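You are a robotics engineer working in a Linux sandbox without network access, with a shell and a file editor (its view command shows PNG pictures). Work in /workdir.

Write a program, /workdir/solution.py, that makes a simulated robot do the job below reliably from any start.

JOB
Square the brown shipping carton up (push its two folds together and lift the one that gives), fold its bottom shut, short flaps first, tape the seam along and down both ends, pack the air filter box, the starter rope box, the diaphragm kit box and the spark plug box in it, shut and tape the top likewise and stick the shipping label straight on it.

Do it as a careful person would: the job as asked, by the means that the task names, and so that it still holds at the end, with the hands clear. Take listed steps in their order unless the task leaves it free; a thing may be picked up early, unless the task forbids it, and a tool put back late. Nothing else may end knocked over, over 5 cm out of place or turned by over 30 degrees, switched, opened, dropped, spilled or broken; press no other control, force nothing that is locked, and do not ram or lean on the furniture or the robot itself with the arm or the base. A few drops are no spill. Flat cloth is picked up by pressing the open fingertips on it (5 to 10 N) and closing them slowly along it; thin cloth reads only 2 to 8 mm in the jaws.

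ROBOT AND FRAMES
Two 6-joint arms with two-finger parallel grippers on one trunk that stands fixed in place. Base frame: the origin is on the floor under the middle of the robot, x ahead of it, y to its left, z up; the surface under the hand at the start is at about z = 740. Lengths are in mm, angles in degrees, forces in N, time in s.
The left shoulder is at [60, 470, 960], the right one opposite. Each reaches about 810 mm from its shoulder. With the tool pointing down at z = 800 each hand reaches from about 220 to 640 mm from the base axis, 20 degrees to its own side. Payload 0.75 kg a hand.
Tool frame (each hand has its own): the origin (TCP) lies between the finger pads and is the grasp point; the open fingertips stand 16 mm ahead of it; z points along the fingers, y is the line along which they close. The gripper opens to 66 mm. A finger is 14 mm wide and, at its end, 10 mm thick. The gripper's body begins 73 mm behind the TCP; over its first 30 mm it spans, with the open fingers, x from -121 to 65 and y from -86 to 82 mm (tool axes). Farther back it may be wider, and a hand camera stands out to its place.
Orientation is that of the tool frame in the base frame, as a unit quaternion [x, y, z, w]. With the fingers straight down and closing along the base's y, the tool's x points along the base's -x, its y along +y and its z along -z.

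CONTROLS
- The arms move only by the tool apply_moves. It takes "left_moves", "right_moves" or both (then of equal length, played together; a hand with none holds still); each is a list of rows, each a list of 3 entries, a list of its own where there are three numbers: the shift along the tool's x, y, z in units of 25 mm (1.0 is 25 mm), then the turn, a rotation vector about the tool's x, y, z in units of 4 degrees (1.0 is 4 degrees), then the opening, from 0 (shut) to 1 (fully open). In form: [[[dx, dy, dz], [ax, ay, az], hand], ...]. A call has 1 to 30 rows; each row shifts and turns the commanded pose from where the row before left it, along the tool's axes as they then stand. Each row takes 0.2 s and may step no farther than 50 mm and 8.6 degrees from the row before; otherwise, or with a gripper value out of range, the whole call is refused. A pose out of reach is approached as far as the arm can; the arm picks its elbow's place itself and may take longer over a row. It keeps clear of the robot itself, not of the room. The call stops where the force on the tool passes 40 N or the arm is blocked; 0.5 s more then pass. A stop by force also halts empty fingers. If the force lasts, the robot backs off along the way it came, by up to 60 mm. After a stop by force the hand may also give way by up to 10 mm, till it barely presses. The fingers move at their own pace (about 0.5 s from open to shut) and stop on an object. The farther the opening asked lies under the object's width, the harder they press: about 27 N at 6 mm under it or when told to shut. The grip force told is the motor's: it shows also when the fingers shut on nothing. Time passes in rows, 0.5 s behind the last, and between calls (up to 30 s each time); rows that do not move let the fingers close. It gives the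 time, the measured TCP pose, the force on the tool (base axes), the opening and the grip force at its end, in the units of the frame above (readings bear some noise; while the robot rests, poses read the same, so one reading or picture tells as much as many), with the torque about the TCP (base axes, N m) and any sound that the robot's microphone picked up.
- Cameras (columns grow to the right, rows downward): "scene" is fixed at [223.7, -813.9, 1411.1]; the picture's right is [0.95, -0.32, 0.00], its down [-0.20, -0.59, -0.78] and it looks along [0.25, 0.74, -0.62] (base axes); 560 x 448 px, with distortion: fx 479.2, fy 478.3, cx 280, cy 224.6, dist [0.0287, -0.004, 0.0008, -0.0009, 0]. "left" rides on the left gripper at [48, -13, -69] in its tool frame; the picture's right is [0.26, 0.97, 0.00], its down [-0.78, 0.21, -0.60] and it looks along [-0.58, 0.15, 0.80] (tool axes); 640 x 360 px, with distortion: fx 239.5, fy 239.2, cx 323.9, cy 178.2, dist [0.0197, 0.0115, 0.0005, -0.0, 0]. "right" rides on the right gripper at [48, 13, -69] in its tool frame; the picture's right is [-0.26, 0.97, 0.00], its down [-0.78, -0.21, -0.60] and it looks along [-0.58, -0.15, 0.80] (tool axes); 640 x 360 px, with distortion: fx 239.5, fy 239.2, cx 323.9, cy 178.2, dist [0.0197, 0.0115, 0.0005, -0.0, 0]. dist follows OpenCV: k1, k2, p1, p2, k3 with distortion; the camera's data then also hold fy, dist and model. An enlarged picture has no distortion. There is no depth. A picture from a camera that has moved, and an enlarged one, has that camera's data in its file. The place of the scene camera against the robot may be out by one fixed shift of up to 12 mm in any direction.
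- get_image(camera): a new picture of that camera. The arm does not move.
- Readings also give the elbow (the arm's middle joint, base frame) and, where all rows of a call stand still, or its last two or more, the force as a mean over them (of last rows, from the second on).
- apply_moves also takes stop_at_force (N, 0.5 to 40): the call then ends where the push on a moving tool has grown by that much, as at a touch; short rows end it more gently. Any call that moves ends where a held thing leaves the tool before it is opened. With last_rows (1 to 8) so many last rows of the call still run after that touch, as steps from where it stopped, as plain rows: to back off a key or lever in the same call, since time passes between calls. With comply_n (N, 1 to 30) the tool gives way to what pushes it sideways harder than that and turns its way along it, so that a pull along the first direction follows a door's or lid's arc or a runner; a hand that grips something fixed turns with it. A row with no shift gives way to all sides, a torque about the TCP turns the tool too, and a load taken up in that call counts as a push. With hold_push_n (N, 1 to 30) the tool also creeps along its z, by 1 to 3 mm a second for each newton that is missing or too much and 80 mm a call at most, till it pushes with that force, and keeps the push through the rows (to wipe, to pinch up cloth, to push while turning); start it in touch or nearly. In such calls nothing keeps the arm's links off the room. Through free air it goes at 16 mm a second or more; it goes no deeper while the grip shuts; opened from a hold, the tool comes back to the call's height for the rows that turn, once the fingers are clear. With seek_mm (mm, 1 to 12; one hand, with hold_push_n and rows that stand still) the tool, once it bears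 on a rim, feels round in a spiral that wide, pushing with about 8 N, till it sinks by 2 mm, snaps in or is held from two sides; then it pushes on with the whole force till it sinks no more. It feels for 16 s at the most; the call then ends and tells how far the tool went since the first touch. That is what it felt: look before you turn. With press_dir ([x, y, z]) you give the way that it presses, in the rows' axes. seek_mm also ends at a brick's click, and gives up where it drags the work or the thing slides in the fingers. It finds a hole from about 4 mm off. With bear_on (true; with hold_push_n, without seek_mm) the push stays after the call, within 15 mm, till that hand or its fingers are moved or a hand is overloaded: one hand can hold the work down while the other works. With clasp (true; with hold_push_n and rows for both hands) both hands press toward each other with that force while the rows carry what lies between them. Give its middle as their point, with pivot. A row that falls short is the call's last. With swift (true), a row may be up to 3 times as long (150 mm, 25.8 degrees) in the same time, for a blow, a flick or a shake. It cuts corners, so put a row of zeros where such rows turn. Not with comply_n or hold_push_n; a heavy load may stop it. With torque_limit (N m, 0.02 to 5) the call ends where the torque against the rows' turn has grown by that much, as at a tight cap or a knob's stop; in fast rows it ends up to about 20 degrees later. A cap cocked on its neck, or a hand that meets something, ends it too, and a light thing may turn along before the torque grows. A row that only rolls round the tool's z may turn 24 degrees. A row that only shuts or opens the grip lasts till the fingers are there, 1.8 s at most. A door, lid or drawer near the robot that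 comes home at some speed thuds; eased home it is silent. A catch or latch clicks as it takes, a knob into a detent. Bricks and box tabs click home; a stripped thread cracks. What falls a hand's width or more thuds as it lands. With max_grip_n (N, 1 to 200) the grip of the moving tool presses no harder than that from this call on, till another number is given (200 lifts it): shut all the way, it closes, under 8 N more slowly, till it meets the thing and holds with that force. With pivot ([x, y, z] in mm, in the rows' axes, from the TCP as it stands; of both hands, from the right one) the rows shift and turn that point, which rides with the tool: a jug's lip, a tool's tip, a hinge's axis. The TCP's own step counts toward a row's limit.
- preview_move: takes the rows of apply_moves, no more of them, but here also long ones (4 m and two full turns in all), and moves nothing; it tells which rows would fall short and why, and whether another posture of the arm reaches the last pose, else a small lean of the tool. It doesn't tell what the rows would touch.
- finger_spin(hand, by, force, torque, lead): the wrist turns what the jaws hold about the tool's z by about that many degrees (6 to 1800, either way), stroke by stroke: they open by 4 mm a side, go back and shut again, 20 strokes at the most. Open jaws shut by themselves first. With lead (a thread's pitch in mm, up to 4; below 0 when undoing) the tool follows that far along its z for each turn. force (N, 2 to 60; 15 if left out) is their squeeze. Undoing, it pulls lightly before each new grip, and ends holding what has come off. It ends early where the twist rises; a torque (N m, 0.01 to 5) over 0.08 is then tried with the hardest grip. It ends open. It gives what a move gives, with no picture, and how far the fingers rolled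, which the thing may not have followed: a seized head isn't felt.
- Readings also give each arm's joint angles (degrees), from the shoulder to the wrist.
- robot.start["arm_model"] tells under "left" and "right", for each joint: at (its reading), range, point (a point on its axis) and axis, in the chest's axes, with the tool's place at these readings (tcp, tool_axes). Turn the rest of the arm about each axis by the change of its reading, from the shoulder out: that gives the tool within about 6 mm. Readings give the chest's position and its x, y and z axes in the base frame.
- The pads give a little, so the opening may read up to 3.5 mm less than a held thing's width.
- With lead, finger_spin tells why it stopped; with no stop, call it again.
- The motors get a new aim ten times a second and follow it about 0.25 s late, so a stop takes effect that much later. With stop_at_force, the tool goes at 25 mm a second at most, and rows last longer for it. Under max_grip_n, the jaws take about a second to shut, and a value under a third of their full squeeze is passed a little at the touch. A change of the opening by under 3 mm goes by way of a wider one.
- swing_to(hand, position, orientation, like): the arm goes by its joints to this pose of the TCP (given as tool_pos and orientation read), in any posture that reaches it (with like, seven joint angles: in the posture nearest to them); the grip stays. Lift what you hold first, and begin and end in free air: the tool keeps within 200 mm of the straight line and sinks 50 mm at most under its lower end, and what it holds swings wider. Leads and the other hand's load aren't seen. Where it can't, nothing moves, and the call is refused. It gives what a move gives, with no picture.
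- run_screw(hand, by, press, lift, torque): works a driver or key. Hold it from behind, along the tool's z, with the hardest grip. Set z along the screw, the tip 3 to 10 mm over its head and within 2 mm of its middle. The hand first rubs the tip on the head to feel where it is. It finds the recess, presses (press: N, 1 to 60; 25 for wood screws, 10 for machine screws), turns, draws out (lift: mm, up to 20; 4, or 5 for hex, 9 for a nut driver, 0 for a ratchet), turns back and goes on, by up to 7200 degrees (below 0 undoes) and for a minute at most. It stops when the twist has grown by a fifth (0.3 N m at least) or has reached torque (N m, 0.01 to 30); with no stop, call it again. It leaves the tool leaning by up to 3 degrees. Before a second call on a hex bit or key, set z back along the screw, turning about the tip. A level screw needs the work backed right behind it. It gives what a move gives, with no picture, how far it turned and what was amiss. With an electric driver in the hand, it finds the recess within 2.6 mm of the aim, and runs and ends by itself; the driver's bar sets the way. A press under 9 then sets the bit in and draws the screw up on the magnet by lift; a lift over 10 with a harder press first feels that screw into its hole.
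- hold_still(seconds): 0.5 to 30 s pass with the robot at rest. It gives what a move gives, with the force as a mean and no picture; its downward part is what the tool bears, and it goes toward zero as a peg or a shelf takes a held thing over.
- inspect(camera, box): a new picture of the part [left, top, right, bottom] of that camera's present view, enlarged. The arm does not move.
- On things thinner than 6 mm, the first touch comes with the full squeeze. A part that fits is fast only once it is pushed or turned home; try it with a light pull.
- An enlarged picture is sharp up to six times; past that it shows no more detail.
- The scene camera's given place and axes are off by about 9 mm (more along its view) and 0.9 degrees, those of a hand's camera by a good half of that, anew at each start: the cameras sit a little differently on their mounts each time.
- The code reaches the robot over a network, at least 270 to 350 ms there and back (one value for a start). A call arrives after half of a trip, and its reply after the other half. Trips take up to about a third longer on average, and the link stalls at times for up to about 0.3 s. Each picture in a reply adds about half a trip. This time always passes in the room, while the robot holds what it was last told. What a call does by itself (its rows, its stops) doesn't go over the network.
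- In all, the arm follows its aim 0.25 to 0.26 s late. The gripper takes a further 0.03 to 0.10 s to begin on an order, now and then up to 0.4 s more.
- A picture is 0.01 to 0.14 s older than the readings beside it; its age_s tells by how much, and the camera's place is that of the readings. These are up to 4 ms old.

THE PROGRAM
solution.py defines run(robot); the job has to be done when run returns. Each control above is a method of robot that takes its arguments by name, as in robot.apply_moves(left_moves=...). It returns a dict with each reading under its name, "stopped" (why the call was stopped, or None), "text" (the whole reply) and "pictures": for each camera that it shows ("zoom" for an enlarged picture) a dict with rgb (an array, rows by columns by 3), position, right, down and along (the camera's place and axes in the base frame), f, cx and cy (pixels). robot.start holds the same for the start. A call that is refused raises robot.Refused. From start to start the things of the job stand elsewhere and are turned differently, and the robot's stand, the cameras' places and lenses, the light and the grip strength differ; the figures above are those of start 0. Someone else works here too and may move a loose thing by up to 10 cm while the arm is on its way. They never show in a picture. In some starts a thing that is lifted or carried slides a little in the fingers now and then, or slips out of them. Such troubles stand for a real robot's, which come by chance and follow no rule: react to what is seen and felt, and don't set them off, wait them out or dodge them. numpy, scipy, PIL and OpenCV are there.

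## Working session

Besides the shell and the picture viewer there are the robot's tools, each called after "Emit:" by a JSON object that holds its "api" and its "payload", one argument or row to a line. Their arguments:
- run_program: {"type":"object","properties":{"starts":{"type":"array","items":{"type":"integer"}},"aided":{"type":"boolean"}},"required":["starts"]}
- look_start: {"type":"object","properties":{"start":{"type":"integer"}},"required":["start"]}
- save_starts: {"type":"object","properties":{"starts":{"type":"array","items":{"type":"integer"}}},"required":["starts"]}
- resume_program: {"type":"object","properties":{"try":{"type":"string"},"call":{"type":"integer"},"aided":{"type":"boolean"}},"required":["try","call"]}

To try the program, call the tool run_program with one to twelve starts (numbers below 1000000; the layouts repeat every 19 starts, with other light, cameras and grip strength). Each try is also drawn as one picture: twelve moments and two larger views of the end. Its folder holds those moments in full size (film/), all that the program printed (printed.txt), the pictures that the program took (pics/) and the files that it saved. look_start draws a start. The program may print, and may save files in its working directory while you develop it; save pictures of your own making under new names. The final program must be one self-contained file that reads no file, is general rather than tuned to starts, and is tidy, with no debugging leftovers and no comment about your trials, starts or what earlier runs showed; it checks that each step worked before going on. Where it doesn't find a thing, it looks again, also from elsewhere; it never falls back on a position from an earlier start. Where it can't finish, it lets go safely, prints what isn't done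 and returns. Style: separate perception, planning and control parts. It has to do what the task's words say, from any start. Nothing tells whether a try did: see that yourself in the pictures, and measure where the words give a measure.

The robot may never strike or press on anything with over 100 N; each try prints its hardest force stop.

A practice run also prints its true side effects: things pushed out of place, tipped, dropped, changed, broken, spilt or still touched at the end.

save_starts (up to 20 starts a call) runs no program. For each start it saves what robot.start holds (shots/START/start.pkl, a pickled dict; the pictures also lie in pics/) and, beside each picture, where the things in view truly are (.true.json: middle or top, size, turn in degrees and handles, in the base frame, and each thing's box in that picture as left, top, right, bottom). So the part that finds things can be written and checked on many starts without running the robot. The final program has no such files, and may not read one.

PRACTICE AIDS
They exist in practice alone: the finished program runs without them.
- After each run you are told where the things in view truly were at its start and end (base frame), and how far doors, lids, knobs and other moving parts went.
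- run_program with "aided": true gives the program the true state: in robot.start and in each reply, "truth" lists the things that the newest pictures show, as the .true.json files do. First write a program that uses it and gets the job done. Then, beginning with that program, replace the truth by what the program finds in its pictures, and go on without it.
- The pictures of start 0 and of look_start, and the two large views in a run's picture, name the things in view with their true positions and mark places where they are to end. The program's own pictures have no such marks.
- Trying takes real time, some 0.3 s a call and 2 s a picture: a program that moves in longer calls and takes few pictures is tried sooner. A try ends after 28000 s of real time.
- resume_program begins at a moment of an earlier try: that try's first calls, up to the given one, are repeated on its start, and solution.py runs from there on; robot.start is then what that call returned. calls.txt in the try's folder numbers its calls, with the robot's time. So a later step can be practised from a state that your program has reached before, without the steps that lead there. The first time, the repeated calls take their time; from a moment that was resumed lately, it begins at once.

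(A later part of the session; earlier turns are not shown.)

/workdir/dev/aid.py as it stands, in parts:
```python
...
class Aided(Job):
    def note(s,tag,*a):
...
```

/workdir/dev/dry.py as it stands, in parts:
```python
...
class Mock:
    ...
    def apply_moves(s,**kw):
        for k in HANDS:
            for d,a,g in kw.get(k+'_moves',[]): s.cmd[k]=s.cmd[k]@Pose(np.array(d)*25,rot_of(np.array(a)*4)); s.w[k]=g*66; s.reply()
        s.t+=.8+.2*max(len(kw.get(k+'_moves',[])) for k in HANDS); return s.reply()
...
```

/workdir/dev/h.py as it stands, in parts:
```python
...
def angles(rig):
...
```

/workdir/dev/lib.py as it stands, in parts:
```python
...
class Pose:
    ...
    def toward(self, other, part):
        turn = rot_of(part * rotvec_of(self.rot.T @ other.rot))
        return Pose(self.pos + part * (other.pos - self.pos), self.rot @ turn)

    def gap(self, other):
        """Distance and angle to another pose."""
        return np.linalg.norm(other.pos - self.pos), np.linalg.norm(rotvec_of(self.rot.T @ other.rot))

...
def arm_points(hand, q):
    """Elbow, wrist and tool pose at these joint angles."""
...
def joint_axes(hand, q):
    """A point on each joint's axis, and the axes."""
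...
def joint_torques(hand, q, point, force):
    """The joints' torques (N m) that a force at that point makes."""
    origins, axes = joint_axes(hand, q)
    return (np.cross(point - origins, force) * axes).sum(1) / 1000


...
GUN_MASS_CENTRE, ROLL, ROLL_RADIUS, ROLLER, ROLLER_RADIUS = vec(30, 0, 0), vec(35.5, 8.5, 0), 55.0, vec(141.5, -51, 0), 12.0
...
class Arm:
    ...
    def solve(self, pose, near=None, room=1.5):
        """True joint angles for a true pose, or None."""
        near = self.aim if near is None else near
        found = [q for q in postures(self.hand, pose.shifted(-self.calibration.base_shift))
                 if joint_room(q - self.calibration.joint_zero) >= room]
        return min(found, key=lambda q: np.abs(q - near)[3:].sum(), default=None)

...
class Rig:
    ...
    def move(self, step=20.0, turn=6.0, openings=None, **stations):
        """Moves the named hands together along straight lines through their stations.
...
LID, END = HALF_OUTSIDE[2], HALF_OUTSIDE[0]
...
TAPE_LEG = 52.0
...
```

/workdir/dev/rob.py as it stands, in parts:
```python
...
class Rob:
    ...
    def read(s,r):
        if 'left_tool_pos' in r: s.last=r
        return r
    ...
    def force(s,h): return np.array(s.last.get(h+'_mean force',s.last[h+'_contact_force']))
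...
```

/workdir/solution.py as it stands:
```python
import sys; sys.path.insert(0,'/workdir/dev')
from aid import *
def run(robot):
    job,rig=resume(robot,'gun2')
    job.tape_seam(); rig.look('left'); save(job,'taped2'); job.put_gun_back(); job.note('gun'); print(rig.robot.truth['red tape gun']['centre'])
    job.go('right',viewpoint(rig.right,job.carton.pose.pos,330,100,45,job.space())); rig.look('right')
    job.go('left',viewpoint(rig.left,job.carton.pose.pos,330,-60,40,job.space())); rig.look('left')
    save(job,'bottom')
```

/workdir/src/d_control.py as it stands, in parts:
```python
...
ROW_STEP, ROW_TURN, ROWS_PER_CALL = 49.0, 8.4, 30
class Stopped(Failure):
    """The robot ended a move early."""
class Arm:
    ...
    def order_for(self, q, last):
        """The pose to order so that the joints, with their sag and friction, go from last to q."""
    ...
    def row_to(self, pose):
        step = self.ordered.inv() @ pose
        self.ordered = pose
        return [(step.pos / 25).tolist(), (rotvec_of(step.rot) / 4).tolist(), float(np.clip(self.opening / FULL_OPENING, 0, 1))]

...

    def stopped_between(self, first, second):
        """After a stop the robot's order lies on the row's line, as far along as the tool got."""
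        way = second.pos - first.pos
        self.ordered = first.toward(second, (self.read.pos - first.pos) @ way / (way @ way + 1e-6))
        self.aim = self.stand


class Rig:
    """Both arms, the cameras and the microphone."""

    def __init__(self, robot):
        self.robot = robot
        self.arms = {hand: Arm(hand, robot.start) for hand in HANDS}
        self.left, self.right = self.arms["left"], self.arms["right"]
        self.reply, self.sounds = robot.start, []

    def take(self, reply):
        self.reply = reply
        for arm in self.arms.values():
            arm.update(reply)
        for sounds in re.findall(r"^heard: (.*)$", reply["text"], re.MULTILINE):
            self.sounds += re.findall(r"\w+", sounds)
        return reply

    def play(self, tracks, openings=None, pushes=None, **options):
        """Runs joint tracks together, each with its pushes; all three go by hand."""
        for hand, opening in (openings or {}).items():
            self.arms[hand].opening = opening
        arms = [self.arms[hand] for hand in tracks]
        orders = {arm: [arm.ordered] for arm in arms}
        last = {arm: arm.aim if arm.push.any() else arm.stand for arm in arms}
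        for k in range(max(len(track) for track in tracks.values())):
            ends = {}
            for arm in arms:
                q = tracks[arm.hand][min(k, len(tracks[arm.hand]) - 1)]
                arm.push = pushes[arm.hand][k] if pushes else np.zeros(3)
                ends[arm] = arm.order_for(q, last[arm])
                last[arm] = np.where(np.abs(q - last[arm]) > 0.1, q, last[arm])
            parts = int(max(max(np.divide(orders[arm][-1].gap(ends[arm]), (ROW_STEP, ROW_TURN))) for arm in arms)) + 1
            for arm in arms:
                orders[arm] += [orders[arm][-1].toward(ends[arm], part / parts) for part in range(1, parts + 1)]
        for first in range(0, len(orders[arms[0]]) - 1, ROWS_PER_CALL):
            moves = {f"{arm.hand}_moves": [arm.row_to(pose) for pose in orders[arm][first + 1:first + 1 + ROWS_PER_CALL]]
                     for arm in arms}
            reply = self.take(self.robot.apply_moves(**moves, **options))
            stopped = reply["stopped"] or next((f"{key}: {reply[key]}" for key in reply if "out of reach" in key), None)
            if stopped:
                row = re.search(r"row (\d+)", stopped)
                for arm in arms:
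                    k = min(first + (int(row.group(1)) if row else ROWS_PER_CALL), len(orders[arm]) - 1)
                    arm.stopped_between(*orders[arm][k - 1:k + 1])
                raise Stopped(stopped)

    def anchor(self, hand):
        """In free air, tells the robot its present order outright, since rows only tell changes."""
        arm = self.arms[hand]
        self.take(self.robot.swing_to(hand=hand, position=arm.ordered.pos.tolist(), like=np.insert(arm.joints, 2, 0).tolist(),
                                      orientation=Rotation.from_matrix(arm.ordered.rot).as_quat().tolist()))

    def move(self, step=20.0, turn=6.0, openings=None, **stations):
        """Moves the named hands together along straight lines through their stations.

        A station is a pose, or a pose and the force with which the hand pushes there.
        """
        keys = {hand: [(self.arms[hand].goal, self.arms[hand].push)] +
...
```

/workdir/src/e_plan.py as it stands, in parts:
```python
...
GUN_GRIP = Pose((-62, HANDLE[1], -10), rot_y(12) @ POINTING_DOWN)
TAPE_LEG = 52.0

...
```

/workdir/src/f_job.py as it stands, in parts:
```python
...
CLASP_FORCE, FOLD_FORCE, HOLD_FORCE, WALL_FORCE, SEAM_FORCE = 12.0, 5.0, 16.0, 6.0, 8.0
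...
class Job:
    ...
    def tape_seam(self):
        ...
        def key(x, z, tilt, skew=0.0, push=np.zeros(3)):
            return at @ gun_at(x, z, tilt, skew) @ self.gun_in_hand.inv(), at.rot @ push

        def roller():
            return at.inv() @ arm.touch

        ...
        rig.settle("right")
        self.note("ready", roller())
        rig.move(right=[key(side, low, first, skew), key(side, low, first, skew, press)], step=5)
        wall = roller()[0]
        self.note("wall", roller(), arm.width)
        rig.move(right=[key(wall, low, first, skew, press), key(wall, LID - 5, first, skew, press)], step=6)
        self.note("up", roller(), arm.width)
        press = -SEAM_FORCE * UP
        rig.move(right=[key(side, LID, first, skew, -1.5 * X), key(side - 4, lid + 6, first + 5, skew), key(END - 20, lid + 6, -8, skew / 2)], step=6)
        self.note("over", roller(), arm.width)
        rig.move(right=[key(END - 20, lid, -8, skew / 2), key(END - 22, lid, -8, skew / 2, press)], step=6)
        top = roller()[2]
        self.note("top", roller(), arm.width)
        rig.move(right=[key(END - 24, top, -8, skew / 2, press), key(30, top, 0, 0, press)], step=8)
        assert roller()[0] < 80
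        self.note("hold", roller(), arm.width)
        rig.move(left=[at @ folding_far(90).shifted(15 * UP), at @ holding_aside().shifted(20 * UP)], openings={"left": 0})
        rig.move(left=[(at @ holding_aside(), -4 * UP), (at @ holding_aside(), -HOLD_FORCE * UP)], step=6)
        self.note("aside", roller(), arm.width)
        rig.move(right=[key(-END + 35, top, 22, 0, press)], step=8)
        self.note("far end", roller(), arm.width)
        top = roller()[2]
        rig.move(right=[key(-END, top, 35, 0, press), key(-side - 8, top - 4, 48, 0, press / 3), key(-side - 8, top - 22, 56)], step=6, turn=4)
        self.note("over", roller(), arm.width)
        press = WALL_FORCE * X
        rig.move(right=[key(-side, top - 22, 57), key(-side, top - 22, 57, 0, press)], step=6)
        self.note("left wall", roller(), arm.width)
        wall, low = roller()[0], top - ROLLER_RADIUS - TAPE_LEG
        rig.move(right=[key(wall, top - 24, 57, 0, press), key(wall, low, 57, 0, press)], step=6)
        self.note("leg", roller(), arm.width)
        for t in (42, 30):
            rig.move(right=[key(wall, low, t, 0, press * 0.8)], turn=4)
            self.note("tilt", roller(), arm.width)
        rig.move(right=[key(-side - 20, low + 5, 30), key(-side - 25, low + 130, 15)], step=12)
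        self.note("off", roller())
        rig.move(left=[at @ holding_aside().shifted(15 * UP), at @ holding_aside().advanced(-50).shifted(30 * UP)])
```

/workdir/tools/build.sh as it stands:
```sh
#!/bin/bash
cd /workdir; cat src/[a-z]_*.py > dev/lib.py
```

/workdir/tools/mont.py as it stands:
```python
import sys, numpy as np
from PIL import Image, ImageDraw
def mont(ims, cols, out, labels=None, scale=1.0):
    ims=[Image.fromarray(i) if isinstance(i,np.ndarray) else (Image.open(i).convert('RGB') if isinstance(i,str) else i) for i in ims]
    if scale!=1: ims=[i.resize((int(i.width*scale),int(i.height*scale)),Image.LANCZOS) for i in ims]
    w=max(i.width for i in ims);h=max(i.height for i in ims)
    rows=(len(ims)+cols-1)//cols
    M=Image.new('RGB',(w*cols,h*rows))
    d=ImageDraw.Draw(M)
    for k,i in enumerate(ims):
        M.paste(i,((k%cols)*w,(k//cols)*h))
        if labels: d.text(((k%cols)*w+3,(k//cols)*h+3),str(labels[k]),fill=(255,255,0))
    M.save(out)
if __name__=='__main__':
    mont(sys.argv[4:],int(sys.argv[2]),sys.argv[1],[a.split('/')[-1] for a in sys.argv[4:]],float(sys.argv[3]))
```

```bash
cd /workdir; python3 - <<'E'
s=open('src/f_job.py').read()
a=s.index('        rig.move(right=[key(-END, top, 35'); b=s.index('        self.note("off"')
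s=s[:a]+'''        rig.move(right=[key(-END, top, 32, 0, press), key(-side + 2, top - 2, 42, 0, press / 3), key(-side, top - 16, 50)], step=6, turn=4)
        self.note("over", roller(), arm.width)
        press = WALL_FORCE * X
        rig.move(right=[key(-side + 6, top - 18, 52), key(-side + 8, top - 18, 52, 0, press)], step=6)
        self.note("left wall", roller(), arm.width)
        wall, low = roller()[0], top - ROLLER_RADIUS - TAPE_LEG
        rig.move(right=[key(wall, top - 20, 52, 0, press), key(wall, low, 52, 0, press)], step=6)
        self.note("leg", roller(), arm.width)
        for t in (42, 32, 22):
            rig.move(right=[key(wall, low, t, 0, press * 0.6)], turn=3)
            self.note("tilt", roller(), arm.width)
        rig.move(right=[key(-side - 20, low + 5, 25), key(-side - 25, low + 130, 15)], step=12)
'''+s[b:]
s=s.replace("key(END - 20, lid + 6, -8, skew / 2)], step=6)","key(END - 15, lid + 3, -8, skew / 2)], step=6)")
s=s.replace("[key(END - 20, lid, -8, skew / 2), key(END - 22, lid, -8, skew / 2, press)]","[key(END - 17, lid - 3, -8, skew / 2), key(END - 22, lid - 3, -8, skew / 2, press)]")
open('src/f_job.py','w').write(s)
E
sh tools/build.sh; cd dev; python3 dry.py 038_start14 gun2 2>&1 | tail -n 14 | cut -c1-150
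```

```text
aside [29. 38. 77. 67. 65. 74.] [  51.   13.  107. -147.   48.  -29.]
far end [29. 38. 77. 67. 65. 74.] [  70.   29.   80. -125.   49.  -74.]
over [29. 38. 77. 67. 65. 74.] [  79.   53.   47. -111.   46. -119.]
left wall [29. 38. 77. 67. 65. 74.] [  79.   53.   49. -112.   46. -119.]
leg [29. 38. 77. 67. 65. 74.] [  79.   56.   52. -117.   49. -111.]
tilt [29. 38. 77. 67. 65. 74.] [  77.   50.   61. -121.   51.  -97.]
tilt [29. 38. 77. 67. 65. 74.] [  75.   44.   68. -124.   53.  -84.]
tilt [29. 38. 77. 67. 65. 74.] [  73.   39.   76. -126.   55.  -70.]
off [29. 38. 77. 67. 65. 74.] [  75.   35.   58. -109.   46.  -90.]
CK taped2 000_start14 call 208 t 485.3
gun [24. 32. 77. 64. 72. 78.] [ 15.  22. 107.   1.  62.   5.]
[449.0, -344.0, 879.0]
CK bottom 000_start14 call 222 t 515.2
dry ok, t 85 call 185
```

Emit:
{"api": "resume_program", "payload": {
  "try": "038_start14",
  "call": 185,
  "aided": true
}}

```text
start 14: the program crashed; ended at 481 s after 27 calls; force stops 1, the hardest at 40 N; side effects: parcel back bottom is still touched; parcel gun is still touched; picture: runs/041_start14/film.png
truly, at the start (base frame, mm): brown shipping carton middle [405.0, 55.0, 742.0], turned -90.0 degrees; air filter box middle [289.0, 320.0, 757.0], turned -90.0 degrees; brown shipping carton inside top [360.0, 55.0, 818.0], turned -90.0 degrees; starter rope box middle [523.0, 217.0, 755.0], turned -177.0 degrees; diaphragm kit box middle [615.0, 103.0, 751.0], turned -94.0 degrees; spark plug box middle [427.0, 308.0, 753.0], turned 22.0 degrees; shipping label middle [605.0, -170.0, 815.0], turned -90.0 degrees; brown shipping carton back bottom flap middle [316.0, -95.0, 751.0], turned to 0.0 degrees (shut 90.0, open 0.0); brown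 shipping carton back wall middle [405.0, -95.0, 751.0], turned to 178.0 degrees (shut 90.0, open 0.0); brown shipping carton back top flap middle [494.0, -95.0, 751.0], turned to 0.0 degrees (shut 90.0, open 0.0); brown shipping carton front bottom flap middle [316.0, 55.0, 742.0], turned to 0.0 degrees (shut 90.0, open 0.0); brown shipping carton left bottom flap middle [320.0, 90.0, 748.0], turned to 0.0 degrees (shut 90.0, open 0.0); brown shipping carton left wall middle [405.0, 90.0, 748.0], turned to 2.0 degrees (shut 90.0, open 0.0); brown shipping carton front top flap middle [494.0, 55.0, 742.0], turned to 0.0 degrees (shut 90.0, open 0.0); brown shipping carton left top flap middle [490.0, 90.0, 748.0], turned to 0.0 degrees (shut 90.0, open 0.0); red tape gun middle [449.0, -346.0, 769.0], turned 10.0 degrees
truly, at the end (base frame, mm): brown shipping carton middle [373.0, -64.0, 866.0], turned -61.0 degrees; air filter box middle [307.0, 460.0, 757.0], turned 1.0 degrees; brown shipping carton inside top [441.0, -27.0, 911.0], turned -61.0 degrees; starter rope box middle [539.0, 451.0, 755.0], turned -180.0 degrees; diaphragm kit box middle [615.0, 103.0, 751.0], turned -94.0 degrees; spark plug box middle [417.0, 490.0, 753.0], turned 1.0 degrees; brown shipping carton left bottom flap middle [406.0, 34.0, 913.0], turned to 90.0 degrees (shut 90.0, open 0.0); brown shipping carton back bottom flap middle [478.0, -14.0, 917.0], turned to 90.3 degrees (shut 90.0, open 0.0); red tape gun middle [342.0, 144.0, 949.0], turned -60.0 degrees; brown shipping carton left wall middle [389.0, 69.0, 866.0], turned to 87.4 degrees (shut 90.0, open 0.0); brown shipping carton back wall middle [511.0, 4.0, 866.0], turned to 92.6 degrees (shut 90.0, open 0.0); brown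 shipping carton front bottom flap middle [407.0, -45.0, 917.0], turned to 90.3 degrees (shut 90.0, open 0.0); brown shipping carton right bottom flap middle [479.0, -94.0, 913.0], turned to 90.0 degrees (shut 90.0, open 0.0); brown shipping carton left top flap middle [389.0, 69.0, 782.0], turned to 0.0 degrees (shut 90.0, open 0.0); brown shipping carton back top flap middle [511.0, 4.0, 778.0], turned to 0.2 degrees (shut 90.0, open 0.0); brown shipping carton right wall middle [496.0, -128.0, 866.0], turned to 87.4 degrees (shut 90.0, open 0.0)
truly, parts that move: brown shipping carton back bottom flap turns from 90 (shut) to 0 (open) degrees: 0 at the start, 0 to 90.3 on the way, 90.3 at the end; brown shipping carton back wall turns from 90 (shut) to 0 (open) degrees: 178 at the start, 92.5 to 178 on the way, 92.6 at the end; brown shipping carton back top flap turns from 90 (shut) to 0 (open) degrees: 0 at the start, -0.6 to 0.2 on the way, 0.2 at the end; brown shipping carton front bottom flap turns from 90 (shut) to 0 (open) degrees: 0 at the start, 0 to 90.3 on the way, 90.3 at the end; brown shipping carton left bottom flap turns from 90 (shut) to 0 (open) degrees: 0 at the start, 0 to 90 on the way, 90 at the end; brown shipping carton left wall turns from 90 (shut) to 0 (open) degrees: 2 at the start, 2 to 87.5 on the way, 87.4 at the end; brown shipping carton front top flap turns from 90 (shut) to 0 (open) degrees: 0 at the start, 0 to 0 on the way, 0 at the end; brown shipping carton left top flap turns from 90 (shut) to 0 (open) degrees: 0 at the start, 0 to 0 on the way, 0 at the end
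0] c88 [-5. -2. -4.] 
wall [125.1   0.7   2. ] 22.0 true [125.   7.   9.] grip off [1. 6. 7.] tw [ 0.4  0.2 -0.1] K[438 -28 866] y-63 Z[0 0] c88 [-1. -8. -3.] 191:rip
up [116.4  -2.3  50.8] 22.4 true [121.   5.  58.] grip off [-0.  6. 10.] tw [ 1.  -1.5 -0.3] K[438 -28 866] y-63 Z[0 0] c88 [ 2. -4. -7.] 193:rip
over [100.7  -1.1  67.9] 22.1 true [98.  5. 74.] grip off [-1.  5.  6.] tw [0.6 0.2 0. ] K[438 -28 866] y-63 Z[0 0] c88 [-5. -3. -4.] 
top [100.2  -0.2  57.7] 22.2 true [98.  7. 64.] grip off [-1.  5.  6.] tw [1.  0.2 0.1] K[438 -28 866] y-63 Z[0 0] c88 [-1. -2.  4.] 
hold [40.7  1.5 57.4] 22.1 true [36.  8. 64.] grip off [-2.  4.  7.] tw [0.9 0.6 0.2] K[438 -28 866] y-63 Z[0 0] c87 [-3. -5.  6.] 199:rip, rip
aside [38.5  1.8 57.5] 22.1 true [33.  8. 65.] grip off [-2.  4.  7.] tw [1.1 0.9 0.2] K[438 -28 866] y-63 Z[0 0] c87 [-0. -3.  5.] 
far end [-70.6   2.6  58.3] 22.1 true [-76.   7.  64.] grip off [-4.  2.  6.] tw [0.8 0.6 0.6] K[439 -28 866] y-63 Z[0 0] c87 [-2. -6.  4.] 204:rip, rip, rip
over [-123.6    2.1   45.1] 22.1 true [-131.    5.   49.] grip off [-6.  1.  5.] tw [0.4 0.4 0.7] K[439 -27 866] y-63 Z[0 0] c87 [ -2. -12.  -4.] 206:rip, rip
left wall [-109.4    2.8   40.9] 22.8 true [-128.   10.   34.] grip off [-6.  2.  4.] tw [1.  4.5 1.9] K[439 -27 866] y-63 Z[0 0] c87 [ 2. 20. -7.] 208:rip
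leg [-100.9    4.     5.1] 23.6 true [-128.   12.  -10.] grip off [-5.  1.  5.] tw [1.2 8.  2.4] K[439 -27 866] y-63 Z[0 0] c87 [-3.  6. -2.] 210:rip, rip
Traceback (most recent call last):
  File "solution.py", line 5, in run
    job.tape_seam(); rig.look('left'); save(job,'taped2'); job.put_gun_back(); job.note('gun'); print(rig.robot.truth['red tape gun']['centre'])
    ~~~~~~~~~~~~~^^
  File "/workdir/dev/lib.py", line 1287, in tape_seam
    rig.move(right=[key(wall, low, t, 0, press * 0.6)], turn=3)
    ~~~~~~~~^^^^^^^^^^^^^^^^^^^^^^^^^^^^^^^^^^^^^^^^^^^^^^^^^^^
  File "/workdir/dev/lib.py", line 746, in move
    self.play(tracks, openings, pushes)
    ~~~~~~~~~^^^^^^^^^^^^^^^^^^^^^^^^^^
  File "/workdir/dev/lib.py", line 720, in play
    raise Stopped(stopped)
lib.Stopped: stopped in row 4 (right hand): the force on the tool passed its limit at 40 N (the readings are from after the stop); the commanded pose is now the measured one
```

```bash
cd /workdir/runs/041_start14; tail -4 log.txt | sed -E 's/L\[[^]]*\] F\[[^]]*\] w[0-9.]+//' | cut -c1-250; cd ../../dev; cat > t3.py <<'E'
from aid import *
def wrench(hand,q,sg):
    o,a=joint_axes(hand,q); e,w,t=arm_points(hand,q)
    J=np.r_[np.cross(a,t.pos-o).T/1000,a.T]
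    over=sum(joint_torques(hand,q,p,wt*UP)*(np.arange(6)<c) for p,wt,c in((e,.8,2),(w,1,3),(t.pos,.7,6)))
    tau=STIFFNESS*(FRICTION+LOAD_FRICTION*abs(over)); 
    return tau,np.linalg.solve(J.T,-tau*sg)[:3]
for q3 in(45,55,65,80):
    q=vec(79,56-(q3-52)*.65,q3,-117,49,-111); print(q3,*wrench('right',q,vec(-1,-1,1,-1,1,1)),wrench('right',q,-vec(-1,-1,1,-1,1,1))[1],wrench('right',q,vec(0,1,1,0,0,0))[1])
E
python3 t3.py
```

```text
   heard: rip, rip
#211 get_image {'camera': 'scene'}
#212 apply_moves {} rows=[4] t=481.1  R[309.3, 201.0, 980.0] F[-2.3, -7.9, -2.0] w23.7 stop=stopped in row 4 (right hand): the force on the tool passed its limit at 40 N (the readings are from after the stop); the commanded pose is now the measured o
   stops so far: 1, the hardest at 40 N | stopped in row 4 (right hand): the force on the tool passed its limit at 40 N (the readings are from after the stop); the commanded pose is now the measured one
45 [0.2 5.2 2.3 0.1 0.3 0. ] [10.9 56.5 -7. ] [-10.9 -56.5   7. ] [-0.6 -3.2  8.9]
55 [0.2 5.1 2.3 0.1 0.3 0. ] [ 8.4 43.5 -6.2] [ -8.4 -43.5   6.2] [-0.4 -2.3  8.9]
65 [0.2 4.9 2.3 0.1 0.3 0. ] [ 6.8 35.4 -5.7] [ -6.8 -35.4   5.7] [-0.3 -1.6  9. ]
80 [0.2 4.6 2.3 0.1 0.3 0. ] [ 5.2 27.6 -5.2] [ -5.2 -27.6   5.2] [-0.2 -1.   9.1]
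```

```bash
cd /workdir; python3 - <<'E'
s=open('src/d_control.py').read()
a=s.index('    def play('); b=s.index('    def anchor')
s=s[:a]+'''    def play(self, tracks, openings=None, pushes=None, **options):
        """Runs joint tracks together, each with its pushes; all three go by hand.

        When a stretched arm draws in, its joints' friction reads as a large force. After such a stop it goes on.
        """
        for hand, opening in (openings or {}).items():
            self.arms[hand].opening = opening
        count = max(len(track) for track in tracks.values())
        stations = [{self.arms[hand]: (track[min(k, len(track) - 1)], pushes[hand][k] if pushes else np.zeros(3))
                     for hand, track in tracks.items()} for k in range(count)]
        for _ in range(6):
            stopped, reached = self.send(stations, options)
            if not stopped:
                return
            stations = stations[reached:]
            if "passed its limit" not in stopped or not any(arm.draws_in(q) for arm, (q, _) in stations[0].items()):
                break
        raise Stopped(stopped)

    def send(self, stations, options):
        """Sends the rows for the stations. Gives the reason of a stop, or None, and the station it was bound for."""
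        arms = list(stations[0])
        orders, bound_for = {arm: [arm.ordered] for arm in arms}, [0]
        last = {arm: arm.aim if arm.push.any() else arm.stand for arm in arms}
        for k, station in enumerate(stations):
            ends = {}
            for arm, (q, arm.push) in station.items():
                ends[arm] = arm.order_for(q, last[arm])
                last[arm] = np.where(np.abs(q - last[arm]) > 0.1, q, last[arm])
            parts = int(max(max(np.divide(orders[arm][-1].gap(ends[arm]), (ROW_STEP, ROW_TURN))) for arm in arms)) + 1
            bound_for += [k] * parts
            for arm in arms:
                orders[arm] += [orders[arm][-1].toward(ends[arm], part / parts) for part in range(1, parts + 1)]
        for first in range(0, len(bound_for) - 1, ROWS_PER_CALL):
            moves = {f"{arm.hand}_moves": [arm.row_to(pose) for pose in orders[arm][first + 1:first + 1 + ROWS_PER_CALL]]
                     for arm in arms}
            reply = self.take(self.robot.apply_moves(**moves, **options))
            stopped = reply["stopped"] or next((f"{key}: {reply[key]}" for key in reply if "out of reach" in key), None)
            if stopped:
                row = re.search(r"row (\\d+)", stopped)
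                k = min(first + (int(row.group(1)) if row else ROWS_PER_CALL), len(bound_for) - 1)
                for arm in arms:
                    arm.stop_at(arm.read if "measured one" in stopped else orders[arm][k])
                return stopped, bound_for[k]
        return None, len(stations)

'''+s[b:]
a=s.index('    def stopped_between'); b=s.index('class Rig')
s=s[:a]+'''    def stop_at(self, ordered):
        self.ordered, self.aim, self.push = ordered, self.stand, np.zeros(3)

    def draws_in(self, q):
        """Whether it is stretched out and would come in on its way to these joint angles."""
        return self.aim[2] < 80 and (q[2] > self.aim[2] or q[1] < self.aim[1])


'''+s[b:]
s=s.replace('''            for arm, (q, arm.push) in station.items():
                ends[arm]''','''            for arm, (q, push) in station.items():
                arm.push = push
                ends[arm]''')
open('src/d_control.py','w').write(s)
s=open('src/f_job.py').read()
a=s.index('        for t in (42, 32, 22)'); b=s.index('        self.note("off"')
s=s[:a]+'''        rig.move(right=[key(-side - 4, low, 50), key(-side - 25, low + 30, 42), key(-side - 75, low + 95, 20)], step=12)
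'''+s[b:]
s=s.replace("wall, low = roller()[0], top - ROLLER_RADIUS - TAPE_LEG","wall, low = roller()[0] - 4, top - ROLLER_RADIUS - TAPE_LEG")
open('src/f_job.py','w').write(s)
E
sh tools/build.sh; grep -h "stop=stopped" runs/0*/log.txt | sed -E 's/.*stop=//; s/row [0-9]+/row N/' | sort | uniq -c; grep -h "stops so far" runs/0*/log.txt | cut -c1-420 | sort | uniq | head -5; cd dev; python3 dry.py 038_start14 gun2 2>&1 | tail -n 8 | cut -c1-150
```

```text
      2 stopped in row N (left hand): the force on the tool passed its limit at 40 N (the readings are from after the stop); the commanded pose is now the measured one
      2 stopped in row N (right hand): the arm was blocked (hand on something outside); the commanded pose is now the measured one
      1 stopped in row N (right hand): the arm was blocked; the commanded pose is now the measured one
      1 stopped in row N (right hand): the force on the tool changed by as much as was asked; the commanded pose now lies on the row's line, as far along as the tool got
      2 stopped in row N (right hand): the force on the tool passed its limit at 40 N (the readings are from after the stop); the commanded pose is now the measured one
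   stops so far: 1
   stops so far: 1 | stopped in row 2 (right hand): the arm was blocked (hand on something outside); the commanded pose is now the measured one
   stops so far: 1 | stopped in row 4 (right hand): the arm was blocked; the commanded pose is now the measured one
   stops so far: 1 | stopped in row 5 (right hand): the arm was blocked (hand on something outside); the commanded pose is now the measured one
   stops so far: 1, the hardest at 40 N
left wall [29. 38. 77. 67. 65. 74.] [  79.   53.   49. -112.   46. -119.]
leg [29. 38. 77. 67. 65. 74.] [  79.   56.   50. -116.   49. -113.]
off [29. 38. 77. 67. 65. 74.] [  79.   50.   37. -102.   48. -104.]
CK taped2 000_start14 call 205 t 480.1
gun [24. 32. 77. 64. 72. 78.] [ 15.  22. 107.   1.  62.   5.]
[449.0, -344.0, 879.0]
CK bottom 000_start14 call 219 t 510.2
dry ok, t 80 call 185
```

Emit:
{"api": "resume_program", "payload": {
  "try": "038_start14",
  "call": 185,
  "aided": true
}}

```text
start 14: the program crashed; ended at 483 s after 27 calls; force stops 0; side effects: parcel back bottom is still touched; parcel gun is still touched; parcel gun does not stay where it was left; picture: runs/042_start14/film.png
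truly, at the start (base frame, mm): brown shipping carton middle [405.0, 55.0, 742.0], turned -90.0 degrees; air filter box middle [289.0, 320.0, 757.0], turned -90.0 degrees; brown shipping carton inside top [360.0, 55.0, 818.0], turned -90.0 degrees; starter rope box middle [523.0, 217.0, 755.0], turned -177.0 degrees; diaphragm kit box middle [615.0, 103.0, 751.0], turned -94.0 degrees; spark plug box middle [427.0, 308.0, 753.0], turned 22.0 degrees; shipping label middle [605.0, -170.0, 815.0], turned -90.0 degrees; brown shipping carton back bottom flap middle [316.0, -95.0, 751.0], turned to 0.0 degrees (shut 90.0, open 0.0); brown shipping carton back wall middle [405.0, -95.0, 751.0], turned to 178.0 degrees (shut 90.0, open 0.0); brown shipping carton back top flap middle [494.0, -95.0, 751.0], turned to 0.0 degrees (shut 90.0, open 0.0); brown shipping carton front bottom flap middle [316.0, 55.0, 742.0], turned to 0.0 degrees (shut 90.0, open 0.0); brown shipping carton left bottom flap middle [320.0, 90.0, 748.0], turned to 0.0 degrees (shut 90.0, open 0.0); brown shipping carton left wall middle [405.0, 90.0, 748.0], turned to 2.0 degrees (shut 90.0, open 0.0); brown shipping carton front top flap middle [494.0, 55.0, 742.0], turned to 0.0 degrees (shut 90.0, open 0.0); brown shipping carton left top flap middle [490.0, 90.0, 748.0], turned to 0.0 degrees (shut 90.0, open 0.0); red tape gun middle [449.0, -346.0, 769.0], turned 10.0 degrees
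truly, at the end (base frame, mm): brown shipping carton middle [370.0, -59.0, 866.0], turned -63.0 degrees; air filter box middle [307.0, 460.0, 757.0], turned 1.0 degrees; brown shipping carton inside top [438.0, -24.0, 911.0], turned -63.0 degrees; starter rope box middle [539.0, 451.0, 755.0], turned -180.0 degrees; diaphragm kit box middle [615.0, 103.0, 751.0], turned -94.0 degrees; spark plug box middle [417.0, 490.0, 753.0], turned 1.0 degrees; brown shipping carton left bottom flap middle [405.0, 38.0, 913.0], turned to 90.0 degrees (shut 90.0, open 0.0); brown shipping carton back bottom flap middle [475.0, -12.0, 917.0], turned to 90.3 degrees (shut 90.0, open 0.0); red tape gun middle [346.0, 167.0, 1002.0], turned -64.0 degrees; brown shipping carton back wall middle [509.0, 5.0, 866.0], turned to 92.6 degrees (shut 90.0, open 0.0); brown shipping carton left wall middle [389.0, 73.0, 866.0], turned to 87.4 degrees (shut 90.0, open 0.0); brown shipping carton front bottom flap middle [404.0, -42.0, 917.0], turned to 90.3 degrees (shut 90.0, open 0.0); brown shipping carton right bottom flap middle [475.0, -92.0, 913.0], turned to 90.0 degrees (shut 90.0, open 0.0); brown shipping carton left top flap middle [389.0, 73.0, 782.0], turned to 0.0 degrees (shut 90.0, open 0.0); brown shipping carton back top flap middle [509.0, 5.0, 778.0], turned to 0.6 degrees (shut 90.0, open 0.0); brown shipping carton right wall middle [491.0, -127.0, 866.0], turned to 87.4 degrees (shut 90.0, open 0.0)
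truly, parts that move: brown shipping carton back bottom flap turns from 90 (shut) to 0 (open) degrees: 0 at the start, 0 to 90.3 on the way, 90.3 at the end; brown shipping carton back wall turns from 90 (shut) to 0 (open) degrees: 178 at the start, 92.5 to 178 on the way, 92.6 at the end; brown shipping carton back top flap turns from 90 (shut) to 0 (open) degrees: 0 at the start, -0.5 to 0.6 on the way, 0.6 at the end; brown shipping carton front bottom flap turns from 90 (shut) to 0 (open) degrees: 0 at the start, 0 to 90.3 on the way, 90.3 at the end; brown shipping carton left bottom flap turns from 90 (shut) to 0 (open) degrees: 0 at the start, 0 to 90 on the way, 90 at the end; brown shipping carton left wall turns from 90 (shut) to 0 (open) degrees: 2 at the start, 2 to 87.5 on the way, 87.4 at the end; brown shipping carton front top flap turns from 90 (shut) to 0 (open) degrees: 0 at the start, 0 to 0 on the way, 0 at the end; brown shipping carton left top flap turns from 90 (shut) to 0 (open) degrees: 0 at the start, 0 to 0 on the way, 0 at the end
5   2.2] 22.0 true [124.   6.  10.] grip off [1. 6. 7.] tw [-0.1  0.3  0. ] K[437 -28 866] y-63 Z[0 0] c88 [-1. -8. -3.] 191:rip
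up [116.3  -1.   52.9] 22.4 true [121.   7.  58.] grip off [-0.  6.  9.] tw [ 0.8 -1.9 -0.3] K[438 -28 866] y-63 Z[0 0] c88 [ 2. -4. -6.] 193:rip, rip
over [99.6 -0.9 67.9] 22.1 true [98.  5. 74.] grip off [-2.  6.  6.] tw [0.6 0.1 0. ] K[438 -28 866] y-63 Z[0 0] c88 [-4. -3. -4.] 
top [100.9  -0.1  57.6] 22.2 true [98.  7. 64.] grip off [-1.  5.  6.] tw [1.1 0.5 0.1] K[438 -28 866] y-63 Z[0 0] c88 [-1. -2.  4.] 
hold [40.7  2.  57.3] 22.1 true [36.  8. 64.] grip off [-2.  4.  7.] tw [0.8 0.6 0.2] K[438 -28 866] y-63 Z[0 0] c87 [-3. -5.  6.] 199:rip, rip
aside [37.9  2.3 57.4] 22.1 true [34.  7. 64.] grip off [-3.  4.  7.] tw [0.6 0.3 0.1] K[438 -28 866] y-63 Z[0 0] c87 [-1. -2.  3.] 
far end [-70.    2.7  57.9] 22.1 true [-76.   8.  64.] grip off [-4.  2.  6.] tw [1.2 0.6 0.8] K[438 -28 866] y-63 Z[0 0] c87 [-1. -7.  6.] 204:rip, rip, rip
over [-123.3    2.9   46. ] 22.1 true [-132.    6.   50.] grip off [-7.  1.  6.] tw [0.5 0.8 1. ] K[439 -27 866] y-63 Z[0 0] c87 [ -2. -12.  -4.] 206:rip, rip
left wall [-115.1    0.3   38.5] 22.4 true [-128.    6.   36.] grip off [-6.  1.  4.] tw [0.7 2.8 1.6] K[439 -27 866] y-63 Z[0 0] c87 [ 0. 20. -8.] 208:rip
leg [-109.1    2.5    5.9] 22.7 true [-128.    8.   -5.] grip off [-6.  1.  2.] tw [0.8 5.  1.7] K[439 -27 866] y-63 Z[0 0] c87 [-2.  7. -2.] 210:rip
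Traceback (most recent call last):
  File "solution.py", line 5, in run
    job.tape_seam(); rig.look('left'); save(job,'taped2'); job.put_gun_back(); job.note('gun'); print(rig.robot.truth['red tape gun']['centre'])
    ~~~~~~~~~~~~~^^
  File "/workdir/dev/lib.py", line 1305, in tape_seam
    rig.move(right=[key(-side - 4, low, 50), key(-side - 25, low + 30, 42), key(-side - 75, low + 95, 20)], step=12)
    ~~~~~~~~^^^^^^^^^^^^^^^^^^^^^^^^^^^^^^^^^^^^^^^^^^^^^^^^^^^^^^^^^^^^^^^^^^^^^^^^^^^^^^^^^^^^^^^^^^^^^^^^^^^^^^^^
  File "/workdir/dev/lib.py", line 765, in move
    self.play(tracks, openings, pushes)
    ~~~~~~~~~^^^^^^^^^^^^^^^^^^^^^^^^^^
  File "/workdir/dev/lib.py", line 711, in play
    raise Stopped(stopped)
lib.Stopped: stopped in row 11 (right hand): the arm was blocked; the commanded pose is now the measured one
```

```bash
cd /workdir/runs/042_start14; tail -2 log.txt | cut -c1-330; ls film; cd /workdir; python3 tools/mont.py v/a.png 2 1.4 $(ls runs/042_start14/film/*.png | tail -2)
```

```text
#212 apply_moves {} rows=[15] t=482.5 L[469.0, 66.1, 938.5] F[-2.0, 1.7, 3.1] w0.1 R[319.2, 217.9, 1044.3] F[1.0, 0.0, -2.3] w22.8 stop=stopped in row 11 (right hand): the arm was blocked; the commanded pose is now the measured one
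   stops so far: 1 | stopped in row 11 (right hand): the arm was blocked; the commanded pose is now the measured one
00_429s.png
01_439s.png
02_442s.png
03_445s.png
04_450s.png
05_452s.png
06_461s.png
07_467s.png
08_474s.png
09_476s.png
10_479s.png
11_483s.png
```

View /workdir/runs/042_start14/film.png

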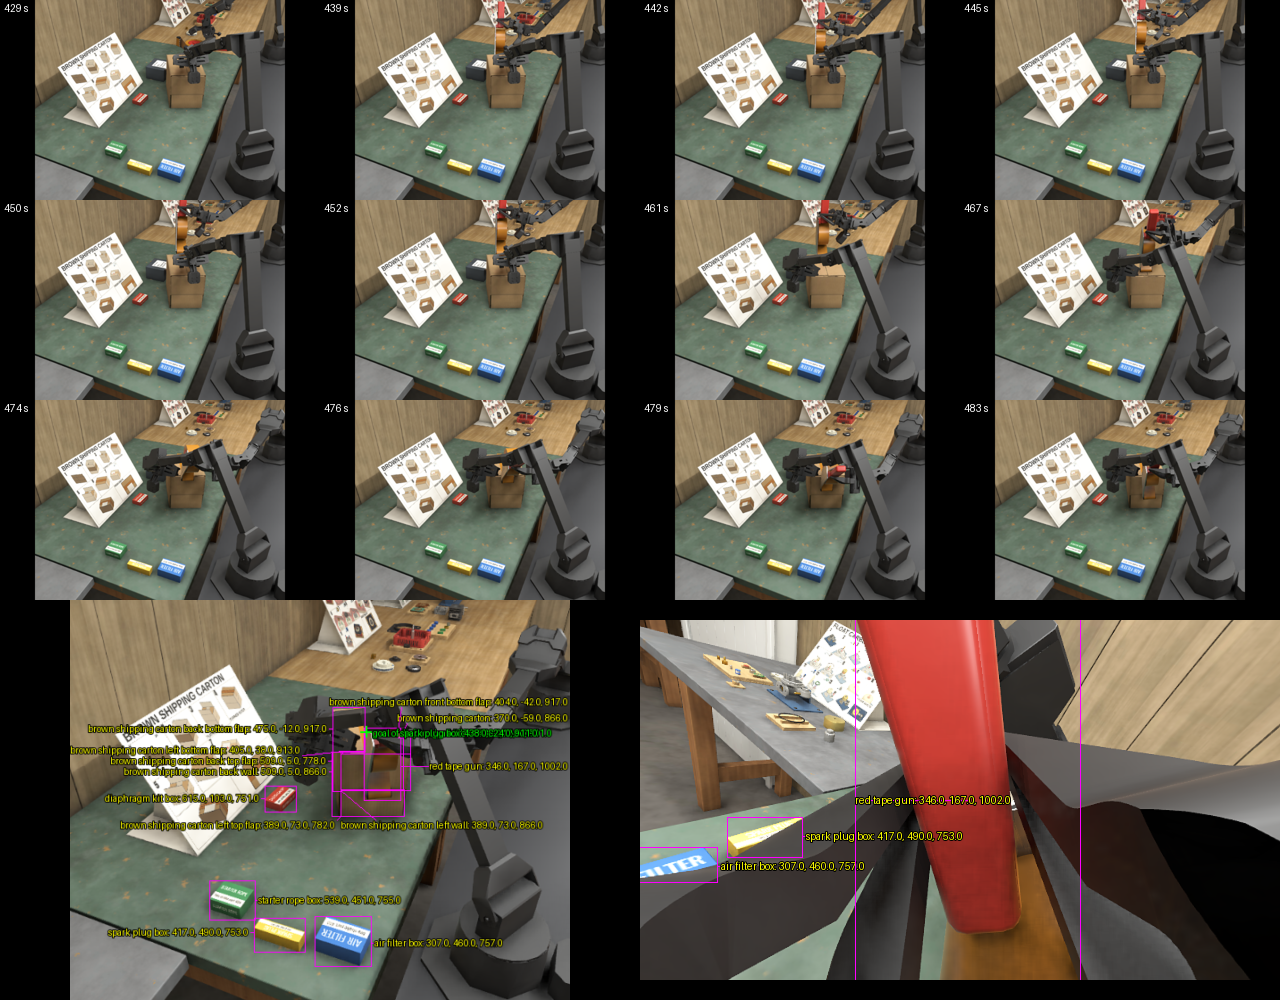

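```bash
cd /workdir; for r in 040 041 038 042; do grep "apply_moves" runs/${r}_start14/log.txt | tail -2 | sed -E 's/.*(L\[[^]]*\] F\[[^]]*\]).*stop=(.{4}).*/\1 \2/'; done
python3 - <<'E'
s=open('src/f_job.py').read()
s=s.replace("key(-side - 25, low + 30, 42), key(-side - 75, low + 95, 20)]","key(-side - 14, low + 30, 40), key(-side - 16, low + 125, 15)]")
s=s.replace("TAPE_LEG","TAPE_LEG")
open('src/f_job.py','w').write(s)
s=open('src/e_plan.py').read()
s=s.replace("TAPE_LEG = 52.0","TAPE_LEG = 58.0")
open('src/e_plan.py','w').write(s)
E
```

```text
L[466.9, 64.1, 938.1] F[0.3, -0.2, 24.9] None
L[467.0, 63.8, 938.5] F[-2.6, 0.7, 2.1] stop
L[466.5, 64.3, 938.0] F[2.0, -1.3, 24.1] None
L[466.6, 63.7, 938.6] F[-2.4, 1.2, 2.1] stop
L[471.7, 68.8, 937.7] F[0.4, 0.4, 24.6] None
L[471.5, 68.1, 938.2] F[-3.7, -0.3, 3.1] stop
L[468.8, 66.2, 938.0] F[0.3, -0.5, 25.2] None
L[469.0, 66.1, 938.5] F[-2.0, 1.7, 3.1] stop
```

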